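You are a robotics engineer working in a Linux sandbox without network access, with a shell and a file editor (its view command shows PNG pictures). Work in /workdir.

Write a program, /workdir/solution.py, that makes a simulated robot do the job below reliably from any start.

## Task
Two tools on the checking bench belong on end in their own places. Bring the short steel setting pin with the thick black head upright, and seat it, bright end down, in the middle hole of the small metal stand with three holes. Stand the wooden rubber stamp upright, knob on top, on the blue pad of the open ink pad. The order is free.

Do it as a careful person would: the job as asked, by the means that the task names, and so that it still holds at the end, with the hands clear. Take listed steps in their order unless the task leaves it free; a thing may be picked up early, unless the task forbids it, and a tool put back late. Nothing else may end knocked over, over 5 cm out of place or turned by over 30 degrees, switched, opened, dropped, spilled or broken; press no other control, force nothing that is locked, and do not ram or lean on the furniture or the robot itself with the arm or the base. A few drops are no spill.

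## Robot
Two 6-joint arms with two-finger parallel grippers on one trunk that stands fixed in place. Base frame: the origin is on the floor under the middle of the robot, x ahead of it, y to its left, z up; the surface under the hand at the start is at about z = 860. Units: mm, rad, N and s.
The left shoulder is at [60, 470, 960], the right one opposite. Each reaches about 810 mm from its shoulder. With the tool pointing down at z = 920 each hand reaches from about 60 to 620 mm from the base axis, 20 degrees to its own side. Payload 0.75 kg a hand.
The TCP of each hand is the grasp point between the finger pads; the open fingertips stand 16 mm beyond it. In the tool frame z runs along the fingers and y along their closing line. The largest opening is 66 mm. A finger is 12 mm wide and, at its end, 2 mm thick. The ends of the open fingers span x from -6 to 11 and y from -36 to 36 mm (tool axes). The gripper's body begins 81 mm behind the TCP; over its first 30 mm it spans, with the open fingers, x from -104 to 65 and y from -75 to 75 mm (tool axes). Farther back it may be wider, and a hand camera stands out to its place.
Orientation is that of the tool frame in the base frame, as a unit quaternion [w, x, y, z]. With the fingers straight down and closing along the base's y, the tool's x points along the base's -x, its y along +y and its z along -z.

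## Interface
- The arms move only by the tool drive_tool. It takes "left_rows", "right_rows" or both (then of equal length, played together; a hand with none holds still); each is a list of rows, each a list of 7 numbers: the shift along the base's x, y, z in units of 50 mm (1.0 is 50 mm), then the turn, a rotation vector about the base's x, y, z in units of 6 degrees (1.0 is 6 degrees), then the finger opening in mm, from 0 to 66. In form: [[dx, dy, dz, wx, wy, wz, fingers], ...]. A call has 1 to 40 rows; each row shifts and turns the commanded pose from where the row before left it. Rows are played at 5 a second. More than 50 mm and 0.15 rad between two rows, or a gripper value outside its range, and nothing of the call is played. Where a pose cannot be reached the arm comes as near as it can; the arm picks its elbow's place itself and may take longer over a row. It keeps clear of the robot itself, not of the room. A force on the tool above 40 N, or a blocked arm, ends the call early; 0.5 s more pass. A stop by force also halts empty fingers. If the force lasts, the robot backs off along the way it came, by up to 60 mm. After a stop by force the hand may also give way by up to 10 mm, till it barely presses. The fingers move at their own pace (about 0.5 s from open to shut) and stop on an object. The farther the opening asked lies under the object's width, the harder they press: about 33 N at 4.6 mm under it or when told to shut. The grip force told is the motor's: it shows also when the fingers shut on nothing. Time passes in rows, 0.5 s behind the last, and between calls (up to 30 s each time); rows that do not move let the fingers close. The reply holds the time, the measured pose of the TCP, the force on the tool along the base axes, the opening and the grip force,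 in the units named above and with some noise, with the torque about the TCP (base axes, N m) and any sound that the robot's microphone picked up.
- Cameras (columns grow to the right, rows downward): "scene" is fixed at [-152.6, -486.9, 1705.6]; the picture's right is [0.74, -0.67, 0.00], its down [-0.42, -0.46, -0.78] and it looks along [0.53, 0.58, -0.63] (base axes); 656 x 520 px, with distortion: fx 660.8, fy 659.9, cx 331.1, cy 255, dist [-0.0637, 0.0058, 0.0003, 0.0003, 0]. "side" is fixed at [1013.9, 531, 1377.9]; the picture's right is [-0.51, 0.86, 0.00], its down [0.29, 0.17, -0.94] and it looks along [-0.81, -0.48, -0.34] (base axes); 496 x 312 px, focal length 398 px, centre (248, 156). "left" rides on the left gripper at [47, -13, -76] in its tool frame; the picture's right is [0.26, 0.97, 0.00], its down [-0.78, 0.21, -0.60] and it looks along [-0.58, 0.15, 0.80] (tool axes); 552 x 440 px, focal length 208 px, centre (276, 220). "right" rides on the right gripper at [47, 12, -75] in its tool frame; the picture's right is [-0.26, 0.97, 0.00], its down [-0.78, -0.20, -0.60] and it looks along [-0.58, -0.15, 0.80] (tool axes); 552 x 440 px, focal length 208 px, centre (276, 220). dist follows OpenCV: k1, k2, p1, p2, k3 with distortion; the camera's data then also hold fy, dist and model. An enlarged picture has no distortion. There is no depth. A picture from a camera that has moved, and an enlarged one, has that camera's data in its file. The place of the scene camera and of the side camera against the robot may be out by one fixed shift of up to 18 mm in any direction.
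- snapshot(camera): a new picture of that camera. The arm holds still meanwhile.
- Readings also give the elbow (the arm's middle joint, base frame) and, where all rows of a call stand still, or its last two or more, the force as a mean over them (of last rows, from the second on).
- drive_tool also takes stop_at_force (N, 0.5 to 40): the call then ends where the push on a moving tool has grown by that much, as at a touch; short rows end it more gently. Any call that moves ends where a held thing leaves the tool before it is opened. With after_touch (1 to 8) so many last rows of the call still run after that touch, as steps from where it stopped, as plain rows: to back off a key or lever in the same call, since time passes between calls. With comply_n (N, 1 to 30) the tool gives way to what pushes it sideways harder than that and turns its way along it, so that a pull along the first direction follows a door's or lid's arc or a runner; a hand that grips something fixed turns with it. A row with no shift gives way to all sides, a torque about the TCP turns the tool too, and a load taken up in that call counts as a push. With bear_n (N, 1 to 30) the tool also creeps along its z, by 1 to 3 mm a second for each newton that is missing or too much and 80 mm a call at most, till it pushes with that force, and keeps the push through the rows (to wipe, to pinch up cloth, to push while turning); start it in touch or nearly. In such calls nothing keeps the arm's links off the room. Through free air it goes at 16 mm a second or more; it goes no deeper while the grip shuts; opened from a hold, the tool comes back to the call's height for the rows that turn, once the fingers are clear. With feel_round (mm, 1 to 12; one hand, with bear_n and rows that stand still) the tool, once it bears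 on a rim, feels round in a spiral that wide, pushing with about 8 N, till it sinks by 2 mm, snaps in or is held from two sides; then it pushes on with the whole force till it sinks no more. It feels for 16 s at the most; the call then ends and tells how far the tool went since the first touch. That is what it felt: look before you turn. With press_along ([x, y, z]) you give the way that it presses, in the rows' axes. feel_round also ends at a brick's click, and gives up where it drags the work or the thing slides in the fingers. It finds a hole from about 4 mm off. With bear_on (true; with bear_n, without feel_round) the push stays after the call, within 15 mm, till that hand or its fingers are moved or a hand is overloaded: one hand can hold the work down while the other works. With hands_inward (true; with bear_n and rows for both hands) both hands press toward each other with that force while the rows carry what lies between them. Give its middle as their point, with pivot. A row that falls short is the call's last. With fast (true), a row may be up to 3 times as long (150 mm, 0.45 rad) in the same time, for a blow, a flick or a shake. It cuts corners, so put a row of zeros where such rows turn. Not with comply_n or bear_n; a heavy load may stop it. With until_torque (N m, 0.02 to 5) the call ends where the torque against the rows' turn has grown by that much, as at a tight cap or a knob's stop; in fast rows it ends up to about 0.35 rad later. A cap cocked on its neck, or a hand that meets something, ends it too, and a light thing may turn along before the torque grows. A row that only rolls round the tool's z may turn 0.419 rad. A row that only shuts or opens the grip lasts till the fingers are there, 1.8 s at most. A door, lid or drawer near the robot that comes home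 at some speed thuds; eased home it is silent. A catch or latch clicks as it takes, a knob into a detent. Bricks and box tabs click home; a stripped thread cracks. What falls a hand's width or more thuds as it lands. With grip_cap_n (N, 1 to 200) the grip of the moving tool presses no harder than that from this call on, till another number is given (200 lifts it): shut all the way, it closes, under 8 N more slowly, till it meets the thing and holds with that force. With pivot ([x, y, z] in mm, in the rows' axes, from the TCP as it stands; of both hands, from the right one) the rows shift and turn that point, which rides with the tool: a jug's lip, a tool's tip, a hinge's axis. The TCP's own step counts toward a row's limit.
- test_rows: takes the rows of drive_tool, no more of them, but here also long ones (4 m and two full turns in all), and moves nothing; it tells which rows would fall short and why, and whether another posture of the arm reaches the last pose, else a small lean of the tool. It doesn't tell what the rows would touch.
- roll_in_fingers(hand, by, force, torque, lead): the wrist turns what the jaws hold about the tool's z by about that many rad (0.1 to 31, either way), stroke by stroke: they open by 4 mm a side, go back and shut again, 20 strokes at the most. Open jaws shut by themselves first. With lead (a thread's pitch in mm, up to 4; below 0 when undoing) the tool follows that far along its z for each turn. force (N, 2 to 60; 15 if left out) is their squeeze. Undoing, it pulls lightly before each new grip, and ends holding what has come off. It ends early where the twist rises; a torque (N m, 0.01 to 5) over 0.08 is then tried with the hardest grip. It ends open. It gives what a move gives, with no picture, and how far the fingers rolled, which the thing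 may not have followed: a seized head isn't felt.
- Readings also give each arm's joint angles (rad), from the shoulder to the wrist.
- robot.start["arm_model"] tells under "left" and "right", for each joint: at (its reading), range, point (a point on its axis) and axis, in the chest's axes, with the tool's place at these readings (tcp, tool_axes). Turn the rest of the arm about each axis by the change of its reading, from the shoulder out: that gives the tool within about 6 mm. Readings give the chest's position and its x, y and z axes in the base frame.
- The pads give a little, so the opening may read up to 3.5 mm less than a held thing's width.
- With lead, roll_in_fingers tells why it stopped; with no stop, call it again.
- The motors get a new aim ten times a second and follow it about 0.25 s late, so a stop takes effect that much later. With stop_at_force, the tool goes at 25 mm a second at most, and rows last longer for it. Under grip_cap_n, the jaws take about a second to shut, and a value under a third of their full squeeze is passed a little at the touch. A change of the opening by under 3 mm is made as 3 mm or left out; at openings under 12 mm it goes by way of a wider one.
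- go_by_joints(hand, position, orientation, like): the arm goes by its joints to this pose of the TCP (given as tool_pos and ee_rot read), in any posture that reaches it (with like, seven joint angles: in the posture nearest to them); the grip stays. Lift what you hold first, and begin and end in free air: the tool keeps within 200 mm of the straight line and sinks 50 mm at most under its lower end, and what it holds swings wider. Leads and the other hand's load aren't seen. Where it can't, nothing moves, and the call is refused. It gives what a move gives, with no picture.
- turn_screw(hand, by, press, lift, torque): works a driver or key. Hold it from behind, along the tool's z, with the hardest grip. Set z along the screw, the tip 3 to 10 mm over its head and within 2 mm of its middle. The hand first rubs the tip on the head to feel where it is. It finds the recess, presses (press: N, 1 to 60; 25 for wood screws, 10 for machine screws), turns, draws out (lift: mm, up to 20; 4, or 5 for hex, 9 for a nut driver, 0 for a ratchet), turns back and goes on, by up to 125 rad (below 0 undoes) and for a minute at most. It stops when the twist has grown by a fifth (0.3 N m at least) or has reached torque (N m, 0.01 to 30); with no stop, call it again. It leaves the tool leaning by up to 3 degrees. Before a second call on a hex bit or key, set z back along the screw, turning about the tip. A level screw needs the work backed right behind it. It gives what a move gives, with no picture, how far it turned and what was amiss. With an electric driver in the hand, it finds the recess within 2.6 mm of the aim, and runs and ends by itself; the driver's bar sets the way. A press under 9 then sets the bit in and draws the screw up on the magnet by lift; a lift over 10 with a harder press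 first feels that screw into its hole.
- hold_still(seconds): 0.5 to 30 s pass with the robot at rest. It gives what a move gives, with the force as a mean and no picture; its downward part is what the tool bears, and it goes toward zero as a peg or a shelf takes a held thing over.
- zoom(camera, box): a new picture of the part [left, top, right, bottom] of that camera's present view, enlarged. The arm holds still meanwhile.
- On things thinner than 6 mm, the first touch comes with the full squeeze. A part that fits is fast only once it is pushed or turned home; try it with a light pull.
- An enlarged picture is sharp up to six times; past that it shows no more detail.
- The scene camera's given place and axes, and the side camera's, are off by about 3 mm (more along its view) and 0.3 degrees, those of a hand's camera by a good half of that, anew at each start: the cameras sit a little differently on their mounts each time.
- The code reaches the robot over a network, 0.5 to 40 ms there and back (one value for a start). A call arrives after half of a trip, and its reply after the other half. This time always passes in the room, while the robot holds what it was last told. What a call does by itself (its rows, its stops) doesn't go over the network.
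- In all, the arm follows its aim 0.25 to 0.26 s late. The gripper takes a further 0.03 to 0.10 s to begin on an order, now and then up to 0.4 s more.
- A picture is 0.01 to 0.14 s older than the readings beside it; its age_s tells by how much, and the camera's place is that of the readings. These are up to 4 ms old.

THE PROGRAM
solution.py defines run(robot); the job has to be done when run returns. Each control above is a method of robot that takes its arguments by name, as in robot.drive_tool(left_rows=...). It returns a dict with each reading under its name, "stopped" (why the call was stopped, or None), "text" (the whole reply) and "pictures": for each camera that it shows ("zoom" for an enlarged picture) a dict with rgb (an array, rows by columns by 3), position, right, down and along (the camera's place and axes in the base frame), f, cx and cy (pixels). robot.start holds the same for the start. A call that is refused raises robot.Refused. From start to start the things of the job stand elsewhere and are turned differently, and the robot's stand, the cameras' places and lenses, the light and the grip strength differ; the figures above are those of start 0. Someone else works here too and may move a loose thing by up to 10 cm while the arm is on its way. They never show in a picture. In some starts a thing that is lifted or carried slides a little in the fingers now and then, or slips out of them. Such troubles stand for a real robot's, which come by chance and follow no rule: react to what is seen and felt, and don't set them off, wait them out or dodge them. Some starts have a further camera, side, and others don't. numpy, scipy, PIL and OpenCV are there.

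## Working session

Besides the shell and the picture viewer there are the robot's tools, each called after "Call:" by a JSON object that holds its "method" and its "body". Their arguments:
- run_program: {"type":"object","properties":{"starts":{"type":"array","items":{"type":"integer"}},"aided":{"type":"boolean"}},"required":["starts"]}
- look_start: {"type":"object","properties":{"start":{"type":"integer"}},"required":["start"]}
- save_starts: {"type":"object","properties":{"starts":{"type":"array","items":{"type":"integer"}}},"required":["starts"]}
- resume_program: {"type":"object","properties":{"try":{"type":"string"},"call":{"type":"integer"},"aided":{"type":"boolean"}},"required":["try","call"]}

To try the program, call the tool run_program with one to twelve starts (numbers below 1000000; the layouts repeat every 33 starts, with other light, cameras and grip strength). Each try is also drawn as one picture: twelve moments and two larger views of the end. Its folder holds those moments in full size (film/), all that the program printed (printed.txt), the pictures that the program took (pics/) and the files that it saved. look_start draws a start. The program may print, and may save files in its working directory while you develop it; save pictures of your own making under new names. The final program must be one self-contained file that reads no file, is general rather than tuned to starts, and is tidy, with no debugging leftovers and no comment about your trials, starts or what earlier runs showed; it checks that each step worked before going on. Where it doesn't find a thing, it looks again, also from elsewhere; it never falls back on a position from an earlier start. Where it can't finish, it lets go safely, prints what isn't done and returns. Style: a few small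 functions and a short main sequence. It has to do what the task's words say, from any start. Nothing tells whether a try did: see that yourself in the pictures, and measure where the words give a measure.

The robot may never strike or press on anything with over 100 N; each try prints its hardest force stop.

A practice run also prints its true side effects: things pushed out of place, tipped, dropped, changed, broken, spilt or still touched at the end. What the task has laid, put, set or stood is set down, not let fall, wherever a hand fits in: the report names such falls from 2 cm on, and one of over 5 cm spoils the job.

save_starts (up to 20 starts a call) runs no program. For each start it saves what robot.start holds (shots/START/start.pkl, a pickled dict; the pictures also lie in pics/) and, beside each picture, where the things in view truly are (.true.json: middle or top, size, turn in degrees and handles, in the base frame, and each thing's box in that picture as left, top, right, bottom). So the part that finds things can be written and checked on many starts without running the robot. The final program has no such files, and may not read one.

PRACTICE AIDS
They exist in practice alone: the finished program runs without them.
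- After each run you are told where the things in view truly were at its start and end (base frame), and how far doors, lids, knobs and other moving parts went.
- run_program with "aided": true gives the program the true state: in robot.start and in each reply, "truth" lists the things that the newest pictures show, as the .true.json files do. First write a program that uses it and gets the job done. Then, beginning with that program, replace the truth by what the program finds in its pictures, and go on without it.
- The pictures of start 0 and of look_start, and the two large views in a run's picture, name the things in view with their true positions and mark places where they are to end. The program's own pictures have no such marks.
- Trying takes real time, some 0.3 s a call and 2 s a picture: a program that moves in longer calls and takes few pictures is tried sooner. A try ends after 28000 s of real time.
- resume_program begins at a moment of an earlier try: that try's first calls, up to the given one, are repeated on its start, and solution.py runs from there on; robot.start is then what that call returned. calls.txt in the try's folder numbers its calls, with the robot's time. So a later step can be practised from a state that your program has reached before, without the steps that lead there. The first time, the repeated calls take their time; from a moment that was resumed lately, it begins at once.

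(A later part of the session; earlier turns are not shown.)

```bash
cd /workdir; ls; wc -l src/*.py; cat mk.sh; cat src/geo.py src/shapes.py
```

```text
arm0.py
base.py
dv.py
e1.py
e2.py
e3.py
e4.py
e5.py
e6.py
e7.py
e8.py
ed.py
exp.py
lg.sh
mk.sh
mont.py
pics
pin.sh
runs
shapefit.py
sheet.py
shots
solution.py
solution_011.py.bak
src
src_v1
src_v2
src_v3
start0
summ.py
t1.py
t10.py
t11.py
t12.py
t13.py
t14.py
t15.py
t16.py
t17.py
t18.py
t19.py
t2.py
t20.py
t21.py
t22.py
t23.py
t24.py
t25.py
t26.py
t27.py
t28.py
t29.py
t3.py
t30.py
t31.py
t32.py
t33.py
t34.py
t4.py
t5.py
t6.py
t7.py
t8.py
t9.py
tile.py
v
vis0.py
  110 src/arm.py
  192 src/cell.py
   64 src/dev.py
   31 src/exp.py
   61 src/geo.py
  324 src/jobs.py
  109 src/shapes.py
  216 src/vision.py
 1107 total
#!/bin/bash
cd /workdir; cat src/geo.py src/shapes.py src/vision.py src/arm.py src/cell.py src/jobs.py > solution.py
for x in "$@"; do cat src/$x.py >> solution.py; done
python3 -c "compile(open('solution.py').read(),'s','exec')"
"""Seats the setting pin in the middle hole of its stand, and stands the rubber stamp on the ink pad.

Things are found by fitting their outlines to pictures. The arms' readings are a few degrees off, so
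every close step is measured with the hand's own camera. Units are mm and rad; a pose is a 4 x 4 matrix.
"""
from itertools import product

import cv2
import numpy as np
from numpy.lib.stride_tricks import sliding_window_view
from numpy.linalg import inv, norm
from scipy.spatial import ConvexHull
from scipy.spatial.transform import Rotation

X, Y, Z = np.eye(3)
DEG = np.pi / 180
BENCH = 860.                                     # height of the bench top
RAIL_LOW, RAIL_LIP, RAIL_TOP = 885., 898., 905.  # underside, front edge and top of the flat rail along the bench


class Trouble(Exception):
    """A step did not work out; the job is taken up again from a fresh look."""


# ---------------------------------------------------------------- geometry

def first(entry):
    return entry[0]


def unit(v):
    return v / np.maximum(norm(v, axis=-1, keepdims=True), 1e-9)


def pose(R=np.eye(3), p=(0, 0, 0)):
    T = np.eye(4)
    T[:3, :3], T[:3, 3] = R[:3, :3], p
    return T


def shift(v):
    return pose(p=v)


def turn(vector, about=(0, 0, 0)):
    R = cv2.Rodrigues(np.array(vector, float))[0]
    return pose(R, about - R @ about)


def turn_between(A, B):
    return Rotation.from_matrix(B[:3, :3] @ A[:3, :3].T).as_rotvec()


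def apply(T, points):
    return np.asarray(points, float) @ T[:3, :3].T + T[:3, 3]


def round_of(step):
    """Turns about z, all the way round in steps of so many degrees."""
    return np.array([turn(Z * a * DEG) for a in range(0, 360, step)])


# ---------------------------------------------------------------- shapes

def lathe(profile, x=0):
    """The corners of a round body with these (radius, height) rings."""
    a = np.arange(28) * 2 * np.pi / 28
    return [(x + r * np.cos(b), r * np.sin(b), z) for r, z in profile for b in a]


def stack(*layers):
    """The corners of a body with these rectangular (x from, x to, y from, y to, z) layers."""
    return [(x, y, z) for x0, x1, y0, y1, z in layers for x in (x0, x1) for y in (y0, y1)]


def slab(*layers):
    return stack(*[(-length / 2, length / 2, -width / 2, width / 2, z) for length, width, z in layers])


class Part:
    """A convex body or a flat patch; look names the shade in which its outline shows."""

    def __init__(self, points, look=None):
        self.points, self.look = np.array(points, float), look
        solid = np.ptp(self.points[:, 2]) > 0
        self.planes = np.unique(ConvexHull(self.points).equations.round(4), axis=0) if solid else None

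    def distance(self, points):
        return (points @ self.planes[:, :3].T + self.planes[:, 3]).max(1)

    def hides(self, eye, points, beyond=False):
        """Which lines of sight pass through the part before (or also beyond) their points."""
        if self.planes is None:
            return np.zeros(len(points), bool)
        slope = (points - eye) @ self.planes[:, :3].T + 1e-9
        t = -(self.planes @ np.append(eye, 1) + .15) / slope
        return np.where(slope < 0, t, 0).max(1) < np.where(slope > 0, t, 9 if beyond else 1).min(1)


class Thing:
    """A rigid thing, upright in its own frame with the origin under its foot."""

    def __init__(self, name, shade, parts, rests, leans=(), width=None):
        self.name, self.shade, self.parts = name, shade, parts
        self.rests, self.leans = rests, list(leans)  # how it may lie on the bench, and against something
        self.width = width                           # its thickness where the fingers take it
        self.points = np.vstack([part.points for part in parts])
        self.middle = (self.points.min(0) + self.points.max(0)) / 2
        self.radius = norm(self.points - self.middle, axis=1).max()
        self.hull = Part(self.points[::1 + len(self.points) // 100])
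        self.pose = None

    def centre(self, T=None):
        return apply(self.pose if T is None else T, self.middle)

    def height(self, T):
        """How far it is above the bench in this pose."""
        return apply(T, self.points)[:, 2].min() - BENCH

    def sunk(self, T, eye, drop):
        """The pose moved along the line of sight from the eye till it is lower by drop."""
        ray = self.centre(T) - eye
        return shift(-ray * drop / ray[2]) @ T

    def resting(self, R, xy):
        T = shift(np.append(xy[:2], 0) - self.centre(R)) @ R
        return shift(-Z * self.height(T)) @ T


def leaning(axis, tilts, step):
    return [yaw @ turn(axis * tilt * DEG) for tilt in tilts for yaw in round_of(step)]


HOLE_TOP, HOLE_BOTTOM, HOLE_PITCH = 38., 12., 40.
PAD_TOP, PAD_SIZE, RUBBER_SIZE, BLOCK_SIZE = 14., (100, 62), (58, 26), (62, 30)

PIN = Thing('setting pin', 'dark', [
    Part(lathe([(5.2, 0), (5.9, .7), (5.9, 46)]), 'any'),
    Part(lathe([(11, 45), (11, 79.2), (9.2, 81)]), 'dark')],
    leaning(X, [90], 10), leaning(X, [0], 360) + leaning(X, [45, 68, 112], 15), width=22)
STAMP = Thing('rubber stamp', 'wood', [
    Part(slab((*RUBBER_SIZE, 0), (*RUBBER_SIZE, 4)), 'wood'),
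    Part(slab((58, 26, 3), (61.5, 29.5, 5), (61.5, 29.5, 15), (58, 26, 17)), 'wood'),
    Part(lathe([(9, 16), (7.3, 36)]), 'wood'),
    Part(lathe([(7.3, 35.3), (15.7, 58), (15.8, 61), (14.9, 67.7), (11.7, 71.8), (.1, 78)]), 'wood')],
    leaning(X, [89], 15) + leaning(Y, [108], 15) + leaning(X, [0], 15), leaning(X, [18, 36, 54, 72, 105], 15), width=32)
STAND = Thing('pin stand', 'any', [Part(slab((120, 50, 0), (120, 50, 11), (118, 48, 12)), 'any')] + [
    Part(lathe(profile, x), look) for x in (-HOLE_PITCH, 0, HOLE_PITCH) for profile, look in (
        ([(14.8, HOLE_BOTTOM - 1), (14.8, HOLE_TOP - .1)], 'any'), ([(14.8, HOLE_TOP)], 'any'), ([(8.2, HOLE_TOP)], 'any'))],
    leaning(X, [0], 10)[:18])
PAD = Thing('ink pad', 'blue', [Part(slab((*PAD_SIZE, PAD_TOP)), 'blue'), Part(slab((110, 72, 0), (110, 72, PAD_TOP - 1)))],
            leaning(X, [0], 10)[:18])
THINGS, TARGET, SEAT = (PIN, STAMP, STAND, PAD), {PIN: STAND, STAMP: PAD}, {PIN: HOLE_BOTTOM, STAMP: PAD_TOP}


def fingers(gap):
    """Both fingers at this opening, in the tool frame."""
    blade = stack((-2, 10, 0, 3, 16), (-13, 22, 0, 23, -42), (-17, 25, 0, 26, -81))
    knuckle = stack((8, 27, 8, 30, -44), (8, 27, 8, 30, -81))
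    return [Part((np.array(body) + Y * gap / 2) * (1, side, 1)) for body in (blade, knuckle) for side in (-1, 1)]


BODY = [Part(stack((-108, 70, -80, 80, -77), (-108, 70, -80, 80, -115))), Part(slab((110, 110, -115), (110, 110, -250)))]


def rails(edge):
    """The flat rail with its front at this x, and the box rail behind it."""
    return [Part(stack(*[(edge + x0, edge + x1, -700, 700, z) for z in heights]))
            for x0, x1, heights in ((0, 100, (RAIL_LOW, RAIL_TOP)), (128, 216, (RAIL_LOW, BENCH + 104)))]
```

```bash
cd /workdir; cat src/vision.py
```

```text
# ---------------------------------------------------------------- pictures

GOOD_FIT = {PIN: .44, STAND: .38, STAMP: .24, PAD: .18}  # the least quality of a fit that is believed
SURE_FIT = {PIN: .54, STAND: .5, STAMP: .45, PAD: .42}   # the quality that ends a search


def camera_pose(pic):
    return pose(np.array([pic['right'], pic['down'], pic['along']], float).T, pic['position'])


def project(pic, points):
    d = apply(inv(camera_pose(pic)), points)
    xy = d[..., :2] / np.maximum(d[..., 2:], 1e-3)
    k1, k2 = pic.get('dist', (0, 0))[:2]
    r2 = np.minimum((xy ** 2).sum(-1, keepdims=True), 2)
    return xy * (1 + k1 * r2 + k2 * r2 ** 2) * (pic['f'], pic.get('fy', pic['f'])) + (pic['cx'], pic['cy'])


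def in_frame(pic, uv):
    return ((uv > 1) & (uv < np.array(pic['rgb'].shape[1::-1]) - 2)).all(-1)


def hidden(pic, points):
    """Which points lie behind one of the picture's screens: the fingers, the rails or another thing."""
    out = np.zeros(len(points), bool)
    for parts, place, beyond in pic['screens']:
        eye, local = apply(inv(place), pic['position']), apply(inv(place), points)
        for part in parts:
            out |= part.hides(eye, local, beyond)
    return out


def blur(image, sigma):
    return cv2.GaussianBlur(image, (0, 0), float(sigma))


def shades(pic, grid):
    """The picture sampled at a grid of places: its shades by name, and where the grid is in view."""
    uv = (project(pic, grid) - .5).astype(np.float32)
    inside = in_frame(pic, uv)
    stride = np.median(norm(np.diff(uv, axis=0), axis=-1)[inside[1:]]) if inside[1:].any() else 1
    rgb = pic['rgb'].astype(np.float32) + 1
    cast = np.median(rgb[::4, ::4] / rgb[::4, ::4].mean(-1, keepdims=True), axis=(0, 1))
    rgb = cv2.remap(blur(rgb / cast, np.clip(.45 * stride, .3, 4)), uv, None, cv2.INTER_LINEAR, borderMode=cv2.BORDER_REPLICATE)
    red, green, blue = np.log(rgb + 20).transpose(2, 0, 1)
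    return {'grey': rgb.mean(-1) + 15, 'wood': 2.4 * np.maximum(red - green, 0), 'blue': np.maximum(blue - red, 0)}, inside


def flat_view(pic, grid):
    """The shades at a grid of places, and which of these are in sight."""
    shade, inside = shades(pic, grid)
    inside[inside] = ~hidden(pic, grid[inside])
    return shade, inside


def rail_edge(pic, place, depth, width, share):
    """The x of the first rise in brightness round a place that runs along y and has a share of the strongest, or None."""
    x, y = np.meshgrid(np.arange(-depth, depth, 1.), np.linspace(-width, width, 80), indexing='ij')
    rises = []
    for skew in np.arange(-4, 5) * .03:
        shade, inside = flat_view(pic, place + np.dstack([x + skew * y, y, 0 * x]))
        steps = zip(np.log(shade['grey'][4:] / shade['grey'][:-4]), inside[4:] & inside[:-4])
        rises.append(np.array([np.median(row[seen]) if seen.sum() > 25 else 0 for row, seen in steps]))
    rise = max(rises, key=max)
    strong = np.flatnonzero(rise > max(.08, share * rise.max()))
    return place[0] + x[strong[0] + rise[strong[0]:strong[0] + 6].argmax(), 0] + 2 if len(strong) else None


def spots(pic, thing, rail, count):
    """The places in front of the rail that look most like the thing."""
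    x, y = np.meshgrid(np.arange(210, 660, 2.), np.arange(-520, 560, 2.), indexing='ij')
    grid = np.dstack([x, y, np.full_like(x, thing.centre(thing.resting(thing.rests[0], X))[2])])
    shade, inside = flat_view(pic, grid)
    if thing.shade == 'any':
        slope = np.array(np.gradient(np.log(blur(shade['grey'], 1))))
        a, b = slope / (norm(slope, axis=0) + .03)
        aa, ab, bb = blur(a * a, 5), blur(a * b, 5), blur(b * b, 5)
        cue = blur(aa + bb - np.hypot(aa - bb, 2 * ab), 14)  # edges that run in all directions
    elif thing.shade == 'dark':
        cue = blur(cv2.morphologyEx(np.log(shade['grey']), cv2.MORPH_BLACKHAT, np.ones((1, 29))), 4)
    else:
        cue = blur(shade[thing.shade], thing.radius / 8)
    cue = cue * inside * (x < rail + 40)
    peaks = (cue == cv2.dilate(cue, np.ones((31, 31)))) & (cue > .25 * cue.max())
    return grid[peaks][np.argsort(-cue[peaks])[:count]]


class View:
    """The picture round a place, as a camera aimed at that place would see it at so many pixels to the mm."""

    FAINT = {'dark': .025, 'any': .02, 'wood': .05, 'blue': .05}  # the slope at which an edge counts half

    def __init__(self, pic, centre, radius, scale):
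        self.pic, self.eye = pic, np.array(pic['position'], float)
        along = unit(centre - self.eye)
        down = unit(np.cross(along, pic['right']))
        self.axes = np.stack([np.cross(down, along), down, along], 1)
        self.scale, self.f, self.c = scale, scale * norm(centre - self.eye), int(radius * scale)
        u, v = np.meshgrid(*[np.arange(-self.c, self.c + 1.)] * 2)
        self.shade, self.inside = shades(pic, self.eye + np.dstack([u, v, np.full_like(u, self.f)]) @ self.axes.T)
        self.slopes = {name: np.dstack(np.gradient(blur(image, .8))[::-1]) * self.inside[..., None] for name, image in self.shade.items()}
        self.slopes['dark'] = self.slopes['any'] = -self.slopes['grey'] / blur(self.shade['grey'], 3)[..., None]
        self.maps = {}

    def project(self, points):
        d = (points - self.eye) @ self.axes
        return d[..., :2] / np.maximum(d[..., 2:], 1) * self.f + self.c

    def outline(self, thing, T, step):
        """Points on the thing's outline with their outward normals and looks, and which of them are in sight."""
        eye, pieces = apply(inv(T), self.eye), []
        for part in [part for part in thing.parts if part.look]:
            uv = self.project(apply(T, part.points))
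            ring = cv2.convexHull(uv.astype(np.float32), returnPoints=False).ravel()
            ring = np.append(ring, ring[0])
            sides = np.diff(uv[ring], axis=0)
            run = np.append(0, np.cumsum(norm(sides, axis=1)))
            share, i = np.modf(np.interp(np.arange(step / 2, run[-1], step), run, np.arange(len(ring))))
            i = i.astype(int)
            points = part.points[ring[i]] + share[:, None] * (part.points[ring[i + 1]] - part.points[ring[i]])
            own = ~np.any([other.hides(eye, points, part.look == 'wood') for other in thing.parts if other is not part], 0)
            pieces.append((points[own], unit(sides[i[own], ::-1] * (1, -1)), np.full(own.sum(), part.look)))
        points, normals, looks = map(np.concatenate, zip(*pieces))
        points = apply(T, points)
        u, v = np.clip(self.project(points), 0, 2 * self.c).round().astype(int).T
        return points, normals, looks, self.inside[v, u] & ~hidden(self.pic, points)

    def colour_match(self, thing, T):
        """The share of the thing's colour that lies within its outline; for a grey thing, the share of that which is grey."""
        covered = np.zeros(self.inside.shape, np.uint8)
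        for part in [part for part in thing.parts if part.look]:
            cv2.fillConvexPoly(covered, cv2.convexHull(self.project(apply(T, part.points)).clip(-1e4, 1e4).round().astype(np.int32)), 1)
        if thing.shade in self.shade:
            coloured = (self.shade[thing.shade] > .25) & self.inside
            return covered[coloured].sum() / (coloured.sum() + 1)
        return 1 - covered[(self.shade['wood'] + self.shade['blue'] > .35) & self.inside].sum() / (covered.sum() + 1)

    def strength(self, look, slope, normal):
        """From 0 to 1, how well a slope of the shade marks an edge with this outward normal."""
        across = -(slope * normal).sum(-1)
        beside = slope[..., 0] * normal[..., 1] - slope[..., 1] * normal[..., 0]
        return np.maximum((abs(across) if look == 'any' else across) - 1.5 * abs(beside), 0) / self.FAINT[look]

    def match(self, thing, T, span):
        """The score and the pose of the best shift of the thing across the view, by up to span pixels."""
        points, normals, looks, seen = self.outline(thing, T, 3)
        u, v = np.clip(self.project(points), 0, 2 * self.c).round().astype(int).T
        heading = np.round(np.arctan2(normals[:, 1], normals[:, 0]) / (2 * np.pi) * 24).astype(int) % 24
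        score = np.zeros((2 * span + 1,) * 2)
        for look in set(looks):
            if look not in self.maps:
                maps = [self.strength(look, self.slopes[look], R[:2, 0]).astype(np.float32) for R in round_of(15)]
                maps = np.array([blur(cv2.dilate(m / (m + 1), np.ones((3, 3))), 1) for m in maps])
                self.maps[look] = sliding_window_view(np.pad(maps, ((0, 0), (span, span), (span, span))), score.shape, (1, 2))
            pick = seen & (looks == look)
            score += self.maps[look][heading[pick], v[pick], u[pick]].sum(0) / (.75 * seen.sum() + .25 * len(seen))
        dv, du = np.subtract(np.unravel_index(score.argmax(), score.shape), span)
        return score.max(), shift(self.axes @ (du, dv, 0) / self.scale) @ T

    def edges(self, uv, normals, looks, reach):
        """For each point: how far out along its normal the best edge within reach lies, and its merit."""
        s = np.arange(-reach, reach + .1, .5)
        at = (uv[:, None] + s[:, None] * normals[:, None]).astype(np.float32)
        power = np.zeros(at.shape[:2])
        for look in set(looks):
            pick = looks == look
            power[pick] = self.strength(look, cv2.remap(self.slopes[look], at[pick], None, cv2.INTER_CUBIC), normals[pick, None])
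        before, here, after = power[:, :-2], power[:, 1:-1], power[:, 2:]
        merit = here / (here + 1) * ((here > before) & (here >= after))
        best = np.arange(len(uv)), (merit * np.exp(-(s[1:-1] / reach) ** 2)).argmax(1)
        fine = .25 * (before - after)[best] / np.minimum((before - 2 * here + after)[best], -1e-9)
        return s[best[1] + 1] + np.clip(fine, -.5, .5), merit[best]

    def fit(self, thing, T, guess, firmness):
        """Draws the outline onto the edges, held to the guess by a 6 x 6 weight. Gives the quality and the pose."""
        if thing is PIN:  # its roll does not show, and must not drift
            firmness = firmness + 1e6 * np.outer(*[np.append(0 * Z, guess[:3, 2])] * 2)
        for reach in (12, 9, 7, 5, 4, 3, 3):
            points, normals, looks, seen = self.outline(thing, T, 3)
            if seen.sum() < max(20, .2 * len(seen)):
                return 0, T
            points, normals, centre = points[seen], normals[seen], thing.centre(T)
            uv = self.project(points)
            offset, merit = self.edges(uv, normals, looks[seen], reach)
            J = np.stack([((self.project(points + .01 * axis) - uv) * normals).sum(1) * 100 for axis in (X, Y, Z)], 1)
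            J = np.hstack([J, np.cross(points - centre, J)])
            pull = firmness @ np.append(thing.centre(guess) - centre, turn_between(T, guess))
            step = np.zeros(6)
            for width in reach / np.array([2, 3, 4, 4]):
                weight = .15 * merit / (1 + ((J @ step - offset) / width) ** 2) ** 2 / width ** 2
                step = np.linalg.solve(J.T @ (J * weight[:, None]) + firmness, J.T @ (weight * offset) + pull)
            T = shift(step[:3]) @ turn(step[3:], centre) @ T
        support = (merit * np.exp(-((J @ step - offset) / 1.5) ** 2)).sum() / (.75 * seen.sum() + .25 * len(seen))
        return support * self.colour_match(thing, T), T


def firmness(mm, degrees, frame=np.eye(4)):
    """The weight of a guess that is good to so many mm and degrees, along and about the frame's axes."""
    R = np.kron(np.eye(2), frame[:3, :3])
    return R @ np.diag(np.append(np.ones(3) * mm, np.ones(3) * degrees * DEG) ** -2) @ R.T


def locate(pic, thing, guesses, span, firm):
    """The quality and the pose of the best fit near any of the guesses, up to span mm across the view."""
    centre = np.mean([thing.centre(T) for T in guesses], 0)
    coarse, fine = (View(pic, centre, 1.15 * thing.radius + span, scale) for scale in (1, 2.5))
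    ranked = sorted(((*coarse.match(thing, T, span), T) for T in guesses), key=first, reverse=True)
    fits = [(*fine.fit(thing, T, guess, firm), guess) for _, T, guess in ranked[:6]]
    quality, T, guess = max(fits, key=first)
    if .15 < quality < SURE_FIT[thing] + .05:  # it may have caught on a shadow or a wrong edge
        nudges = [turn(way * 8 * DEG, thing.centre(T)) for way in (0 * X, X, Y, Z, -X, -Y, -Z)]
        nudges += [shift(fine.axes @ way * 7) for way in (X, Y, -X, -Y)]
        fits += [fine.fit(thing, nudge @ T, guess, firm) for nudge in nudges]
    return max(fits, key=first)[:2]
```

```bash
cd /workdir; cat src/arm.py
```

```text
# ---------------------------------------------------------------- arms

SHOULDERS = {'left': np.array([60, 470, 960.]), 'right': np.array([60, -470, 960.])}
UPPER_ARM, FOREARM, HAND = np.array([59.5, 0, 300]), 300., 199.8
LOWEST = np.array([-2.3, -1.2, .6, -2.95, .25, -2.95])   # joint angles that plans keep within
HIGHEST = np.array([2.3, 1.18, 2.6, 2.95, 2.1, 2.95])
COMFORT = np.array([.5, .4, .4, .5, .4, .4])             # and how far from these they had better stay
BACKLASH = np.array([3, 19, 8, 3, 3, 3]) / 1000          # how far a joint trails its command, either way
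HOLD, GRIP = Z * 61, np.array([-1, 0, 6.])               # the point that is held: in the thing, and in the tool
OPEN, EMPTY = 30, 6                                      # how much wider than a thing the fingers open; the gap of empty ones


class Arm:
    """One arm, steered by its joint angles so that their friction can be allowed for."""

    def __init__(self, robot, side):
        self.robot, self.side, self.shoulder = robot, side, SHOULDERS[side]
        self.load = self.held = None  # the thing in the fingers, and its pose in the tool frame
        self.read(robot.start)
        self.mount = inv(self.pose) @ camera_pose(robot.start['pictures'][side])
        self.command, self.opening = self.q, 66
        self.lead = self.lag = np.zeros(6)  # what the command is ahead by to bear the weight, and the joints behind by friction

    def forward(self, q):
        upper = turn(Z * q[0]) @ turn(Y * q[1])
        fore = upper @ turn(Y * q[2])
        tool = fore @ turn(Z * q[3]) @ turn(Y * q[4]) @ turn(Z * q[5])
        return pose(tool, self.shoulder + apply(upper, UPPER_ARM) + FOREARM * fore[:3, 2] + HAND * tool[:3, 2])

    def joints(self, T):
        """The joint angles for a tool pose, or for an array of them."""
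        x, y, z = np.moveaxis(T[..., :3, 3] - HAND * T[..., :3, 2] - self.shoulder, -1, 0)
        span, upper, lean = np.sqrt(x * x + y * y + z * z), norm(UPPER_ARM), np.arctan2(np.hypot(x, y), z)
        rise, sink = (np.arccos(np.clip((a * a + span * span - b * b) / (2 * a * span), -1, 1)) for a, b in ((upper, FOREARM), (FOREARM, upper)))
        swing, shoulder, pitch = np.arctan2(y, x), lean - rise - np.arctan2(UPPER_ARM[0], UPPER_ARM[2]), lean + sink
        fore = Rotation.from_euler('ZY', np.stack([swing, pitch], -1).reshape(-1, 2)).as_matrix().reshape(T[..., :3, :3].shape)
        W = np.swapaxes(fore, -1, -2) @ T[..., :3, :3]
        return np.stack([swing, shoulder, pitch - shoulder, np.arctan2(W[..., 1, 2], W[..., 0, 2]),
                         np.arccos(np.clip(W[..., 2, 2], -1, 1)), np.arctan2(W[..., 2, 1], -W[..., 2, 0])], -1)

    def strain(self, T):
        """The cost of tool poses: nought if comfortable, infinite beyond the limits or with the hand's body in the bench."""
        q = self.joints(T)
        room = np.minimum(q - LOWEST, HIGHEST - q)
        lowest = (T[..., 2, :3] @ BODY[0].points.T).min(-1) + T[..., 2, 3]
        return np.where((room > 0).all(-1) & (lowest > BENCH - 2), (np.maximum(1 - room / COMFORT, 0) ** 2).sum(-1), np.inf)

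    def read(self, reply):
        R = Rotation.from_quat(np.roll(reply[self.side + '_ee_rot'], -1)).as_matrix()
        self.pose, self.gap = pose(R, reply[self.side + '_tool_pos']), reply[self.side + '_finger_gap']
        self.q = self.joints(self.pose)
        if self.load:
            self.load.pose = self.pose @ self.held

    def play(self, commands):
        """Plays a list of commanded joint angles."""
        poses = [self.forward(q) for q in [self.command, *commands]]
        rows = [[*map(float, (B[:3, 3] - A[:3, 3]) / 50), *map(float, turn_between(A, B) / (6 * DEG)), self.opening]
                for A, B in zip(poses, poses[1:])]
        for i in range(0, len(rows), 40):
            reply = self.robot.drive_tool(**{self.side + '_rows': rows[i:i + 40]})
            self.read(reply)
            self.command = commands[:i + 40][-1]
            if reply['stopped'] or abs(self.q - self.command).max() > .2:
                self.command, self.lag = self.q, np.zeros(6)
                raise Trouble(f'the {self.side} arm stopped short: {reply["stopped"] or "it did not follow"}')

    def follow(self, path, pace=1.):
        """Goes through these joint angles, taking up the backlash where a joint turns back. Tells whether it got on."""
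        start, here, command, commands = self.pose[:3, 3], self.q, self.command, []
        for q in path:
            change = q - here
            slack = (self.lag + np.sign(change) * BACKLASH) * np.clip(abs(change) / .002, 0, 1)
            way = [self.forward(here + change * i / 8) for i in range(9)]
            effort = max(max(norm(B[:3, 3] - A[:3, 3]) / 25, norm(turn_between(A, B)) / .11) for A, B in zip(way, way[1:]))
            count = int(np.ceil(max(8 * effort, abs(change).max() / .11, .01) / pace))
            commands += [command + slack + change * i / count for i in range(count + 1)]
            here, command, self.lag = q, commands[-1], self.lag - slack
        self.play(commands)
        got_on = norm(self.pose[:3, 3] - start) > norm(way[-1][:3, 3] - start) / 2
        if got_on:
            self.lead = self.command - self.q + self.lag
        return got_on

    def move(self, T, pace=.25):
        q = self.joints(T)
        if (q < LOWEST - (.12, .12, .28, .12, .12, .12)).any() or (q > HIGHEST + .06).any() or abs(q - self.q).max() > 1.2:
            raise Trouble(f'the {self.side} arm cannot reach on from here')
        return self.follow([q], pace)

    def ease(self):
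        """Takes back what was commanded in vain against an obstacle."""
        self.play([self.q + self.lead])
        self.lag = np.zeros(6)

    def touch_down(self, reach):
        """Sinks in small steps until the load bears on something, and tells whether it did within reach."""
        start, heights = self.pose, [self.pose[2, 3]]
        while heights[-1] > heights[0] - reach and len(heights) < reach:
            self.move(shift(Z * (heights[-1] - 3 - heights[0])) @ start)
            heights.append(self.pose[2, 3])
            if len(heights) > 3 and heights[-4] - heights[-1] < 3:
                self.ease()
                return True
        return False

    def grip(self, opening):
        self.opening = float(opening)
        self.play([self.command] * 3)
```

```bash
cd /workdir; cat src/cell.py
```

```text
# ---------------------------------------------------------------- the work cell

def tool_pose(place, heading, lean):
    """A tool at this place that leans away from straight down toward the heading, with its camera behind."""
    return shift(place) @ turn(Z * heading * DEG) @ turn(Y * (180 - lean) * DEG)


def known_things(besides):
    return [thing for thing in THINGS if thing.pose is not None and thing is not besides]


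class Cell:
    """The arms, the cameras and what is known of the bench."""

    def __init__(self, robot):
        self.robot = robot
        self.arms = {side: Arm(robot, side) for side in SHOULDERS}
        self.rail = None  # the x of the rail's front edge

    def nearest_arm(self, place):
        return min(self.arms.values(), key=lambda arm: norm(arm.shoulder - place))

    def loaded_arm(self):
        return next((arm for arm in self.arms.values() if arm.load), None)

    # ---- looking

    def picture(self, camera, places=None, radius=0):
        """A new picture, enlarged round the places if any are given and in view."""
        lens, arm, box = self.robot.start['pictures'][camera], self.arms.get(camera), None
        if places is not None:
            T = arm.pose @ arm.mount if arm else camera_pose(lens)
            lens = {**lens, 'right': T[:3, 0], 'down': T[:3, 1], 'along': T[:3, 2], 'position': T[:3, 3]}
            size = np.array(lens['rgb'].shape[1::-1])
            uv = project(lens, [place + radius * way for place in places for way in [*T[:3, :3].T, *-T[:3, :3].T]]).clip(0, size)
            half = size * np.clip((np.ptp(uv, axis=0) / size).max(), 1 / 6, 1) / 2
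            centre = np.clip((uv.min(0) + uv.max(0)) / 2, half, size - half)
            box = [int(v) for v in (*(centre - half), *(centre + half))]
        reply = self.robot.zoom(camera=camera, box=box) if box else self.robot.snapshot(camera=camera)
        pic = reply['pictures']['zoom' if box else camera]
        return {**pic, 'screens': [(fingers(arm.gap), camera_pose(pic) @ inv(arm.mount), True)] if arm else []}

    def screened(self, pic, thing):
        """The picture with the rails and the other things as further screens, which may hide some of the thing."""
        others = [(other.parts, other.pose, False) for other in known_things(thing)]
        return {**pic, 'screens': pic['screens'] + others + [(rails(self.rail), np.eye(4), False)]}

    def out_of_sight(self, pic, thing):
        seen = View(self.screened(pic, thing), thing.centre(), thing.radius, 1).outline(thing, thing.pose, 3)[3]
        return seen.sum() <= .3 * len(seen)

    def examine(self, camera, thing, spot):
        """The quality and the pose of the best fit of a thing that lies anyhow at this spot."""
        pic = self.screened(self.picture(camera, [spot], 1.15 * thing.radius + 25), thing)
        guesses = [shift(spot - thing.centre(R)) @ R for R in thing.rests + thing.leans]
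        guesses = [thing.sunk(T, pic['position'], thing.height(T)) for T in guesses]
        quality, T = locate(pic, thing, guesses, 30, firmness(15, 10 if thing.leans else 3))
        if camera not in self.arms:  # from afar, the bench tells the distance better than the size does
            T = thing.sunk(T, pic['position'], thing.height(T))
        head = apply(T, [HOLD])
        if thing is PIN and (hidden(pic, head) | ~in_frame(pic, project(pic, head))).any():  # any stripe may pass for its shaft
            return 0, T
        return quality, T

    def search(self, camera, things, likely=(), least=GOOD_FIT):
        """Looks for things at the likely places and then all over the view. Those not found have no pose after."""
        pic = self.picture(camera)
        if camera == 'scene' or not self.rail:
            self.rail = rail_edge(pic, np.array([530, 0, RAIL_LIP]), 130, 350, 0) or self.rail
        for thing in things if self.rail else ():
            best = least[thing], None
            for spot in [*likely, *spots(pic, thing, self.rail, 5)]:
                best = max(best, self.examine(camera, thing, spot), key=first)
                if best[0] > SURE_FIT[thing]:
                    break
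            thing.pose = T = best[1]
            if camera in self.arms and T is not None and apply(T, thing.points)[:, 0].max() > self.rail - 40:
                lip = np.array([self.rail, thing.centre()[1], RAIL_LIP + np.clip(thing.height(T), -20, 15)])
                self.rail = rail_edge(pic, lip, 26, 80, .6) or self.rail

    def find(self, *things):
        """Finds things that have no pose, with the fixed cameras and then with the hands' cameras from several places."""
        views = [(camera, None) for camera in ('scene', 'side') if camera in self.robot.start['pictures']]
        views += [('right', -130), ('left', 130), ('right', -330), ('left', 330), ('right', 0)]
        for least, (camera, y) in product((SURE_FIT, GOOD_FIT), views):
            if all(thing.pose is not None for thing in things):
                return
            if y is None:
                self.park()
            else:
                self.look_at(self.arms[camera], np.array([400, y, BENCH + 80]))
            self.search(camera, [thing for thing in things if thing.pose is None], least=least)
        for thing in things:
            if thing.pose is None:
                raise Trouble(f'cannot see the {thing.name}')

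    def inspect(self, thing, arm=None, like=None):
        """Finds out how a thing lies with a close look, following it if it has moved. Gives the arm that looked."""
        for heading in (None, None, 60, -60):
            self.find(thing)
            place = thing.centre()
            eye = arm or self.nearest_arm(place)
            self.look_at(eye, place, like if heading is None else tool_pose(place, heading, 20))
            self.search(eye.side, [thing], [place])
            if thing.pose is not None and norm(thing.centre() - place) < 50:
                return eye
        raise Trouble(f'the {thing.name} is not where it seemed to be')

    def track(self, pic, thing, span, degrees=4):
        """Updates the pose of a thing that is known to within span mm, and tells whether it was seen there."""
        ray = unit(thing.centre() - pic['position'])
        guesses = [shift(ray * depth * span) @ thing.pose for depth in (0, -.4, .4)]
        quality, T = locate(self.screened(pic, thing), thing, guesses, span, firmness(span / 2, degrees))
        if quality > GOOD_FIT[thing]:
            thing.pose = T
        return quality > GOOD_FIT[thing]

    def track_load(self, arm, pic=None):
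        """Updates how the load sits in the fingers, where it may have slid or swung, and tells whether it showed."""
        thing = arm.load
        if arm.gap < EMPTY:
            raise Trouble(f'the {thing.name} has left the fingers')
        pic = pic or self.picture(arm.side, [thing.centre()], thing.radius + 20)
        tool = camera_pose(pic) @ inv(arm.mount)
        swings = [Y * angle for angle in (0, -10, 10, -20, 20, -32, 32, -45, 45)]
        swings += [12 * X, -12 * X, 12 * Z, -12 * Z] if thing is STAMP else []
        guesses = [tool @ turn(swing * DEG, GRIP) @ arm.held for swing in swings]
        quality, T = locate(self.screened(pic, thing), thing, guesses, 15, firmness((6, 3, 6), 10, tool))
        if quality > GOOD_FIT[thing]:
            arm.held, thing.pose = inv(tool) @ T, T
        return quality > GOOD_FIT[thing]

    # ---- moving

    def clearance(self, T, gap, skip=None, held=None):
        """How near the hand in this pose comes to anything but skip; skip moves along with it if it is held."""
        moving = [(part, T) for part in fingers(gap) + BODY] + ([] if held is None else [(skip.hull, T @ held)])
        fixed = [(thing.hull, thing.pose) for thing in known_things(skip)]
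        marks = [apply(place, part.points) for part, place in fixed]
        if self.rail:
            fixed += [(part, np.eye(4)) for part in rails(self.rail)]
            marks += [[(self.rail + x, T[1, 3] + y, z) for y in range(-200, 200, 10)] for x, z in ((0, RAIL_TOP), (128, BENCH + 104))]
        corners = np.vstack([apply(place, part.points) for part, place in moving])
        gaps = [part.distance(apply(inv(place), corners)).min() for part, place in fixed]
        gaps += [part.distance(apply(inv(place), np.vstack(marks))).min() for part, place in moving if marks]
        return min([corners[:, 2].min() - BENCH] + gaps)

    def crowding(self, T, gap, skip=None):
        """The cost of how little room the hand has in this pose and on its way there."""
        room = min(self.clearance(T @ shift(-Z * back), gap, skip) for back in (0, 30))
        return max(1 - room / 8, 0) ** 2 if room > -12 else np.inf

    def cheapest(self, arm, poses, costs):
        """Which of these tool poses costs least, counting the arm's strain, its way there and the room that it has."""
        costs = costs + arm.strain(poses) + abs(arm.joints(poses) - arm.q).sum(1) / 20
        cost, i = min((costs[i] + self.crowding(poses[i], 66, arm.load), i) for i in np.argsort(costs)[:25])
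        if not np.isfinite(cost):
            raise Trouble(f'the {arm.side} arm has no way to get there')
        return i

    def swing(self, arm, q):
        """Goes to these joint angles on as low a way as is clear."""
        for lift in (0, .04, .08, .14, .22, .32):
            start, end = arm.q - lift * np.eye(6)[1], q - lift * np.eye(6)[1]
            room = [self.clearance(arm.forward(start + share * (end - start)), arm.gap, arm.load, arm.held) for share in np.linspace(0, 1, 16)]
            if min(room) > (20 if lift else min(20, room[0] - 1, room[-1] - 1)):
                break
        arm.follow([start, end, q] if lift else [q])

    def park(self, besides=None):
        for arm in self.arms.values():
            q = arm.joints(tool_pose((300, arm.shoulder[1], BENCH + 290), 0, 0))
            if arm is not besides and not arm.load and abs(arm.q - q).max() > .2:
                self.swing(arm, q)

    def travel(self, arm, T):
        self.park(besides=arm)
        self.swing(arm, arm.joints(T))

    def look_at(self, arm, place, like=None):
        """Brings the hand to where its camera sees the place well, past the stamp if it holds that."""
        like = tool_pose(place, 0, 10) if like is None else like
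        ways = [(tool_pose(place, heading, lean) @ shift((-10, aside, -back)), back / 100)
                for heading in range(0, 360, 15) for lean in (0, 10, 20, 30, 40) for back in (140, 200)
                for aside in ((-125, 125) if arm.load is STAMP else (0,))]
        poses = np.array([T for T, _ in ways])
        costs = np.array([cost + norm(turn_between(like, T)) for T, cost in ways])
        if self.rail:  # from behind its edge, the rail may hide the place
            costs += np.maximum((poses @ arm.mount)[:, 0, 3] + 25 - self.rail, 0) / 40
        self.travel(arm, poses[self.cheapest(arm, poses, costs)])
```

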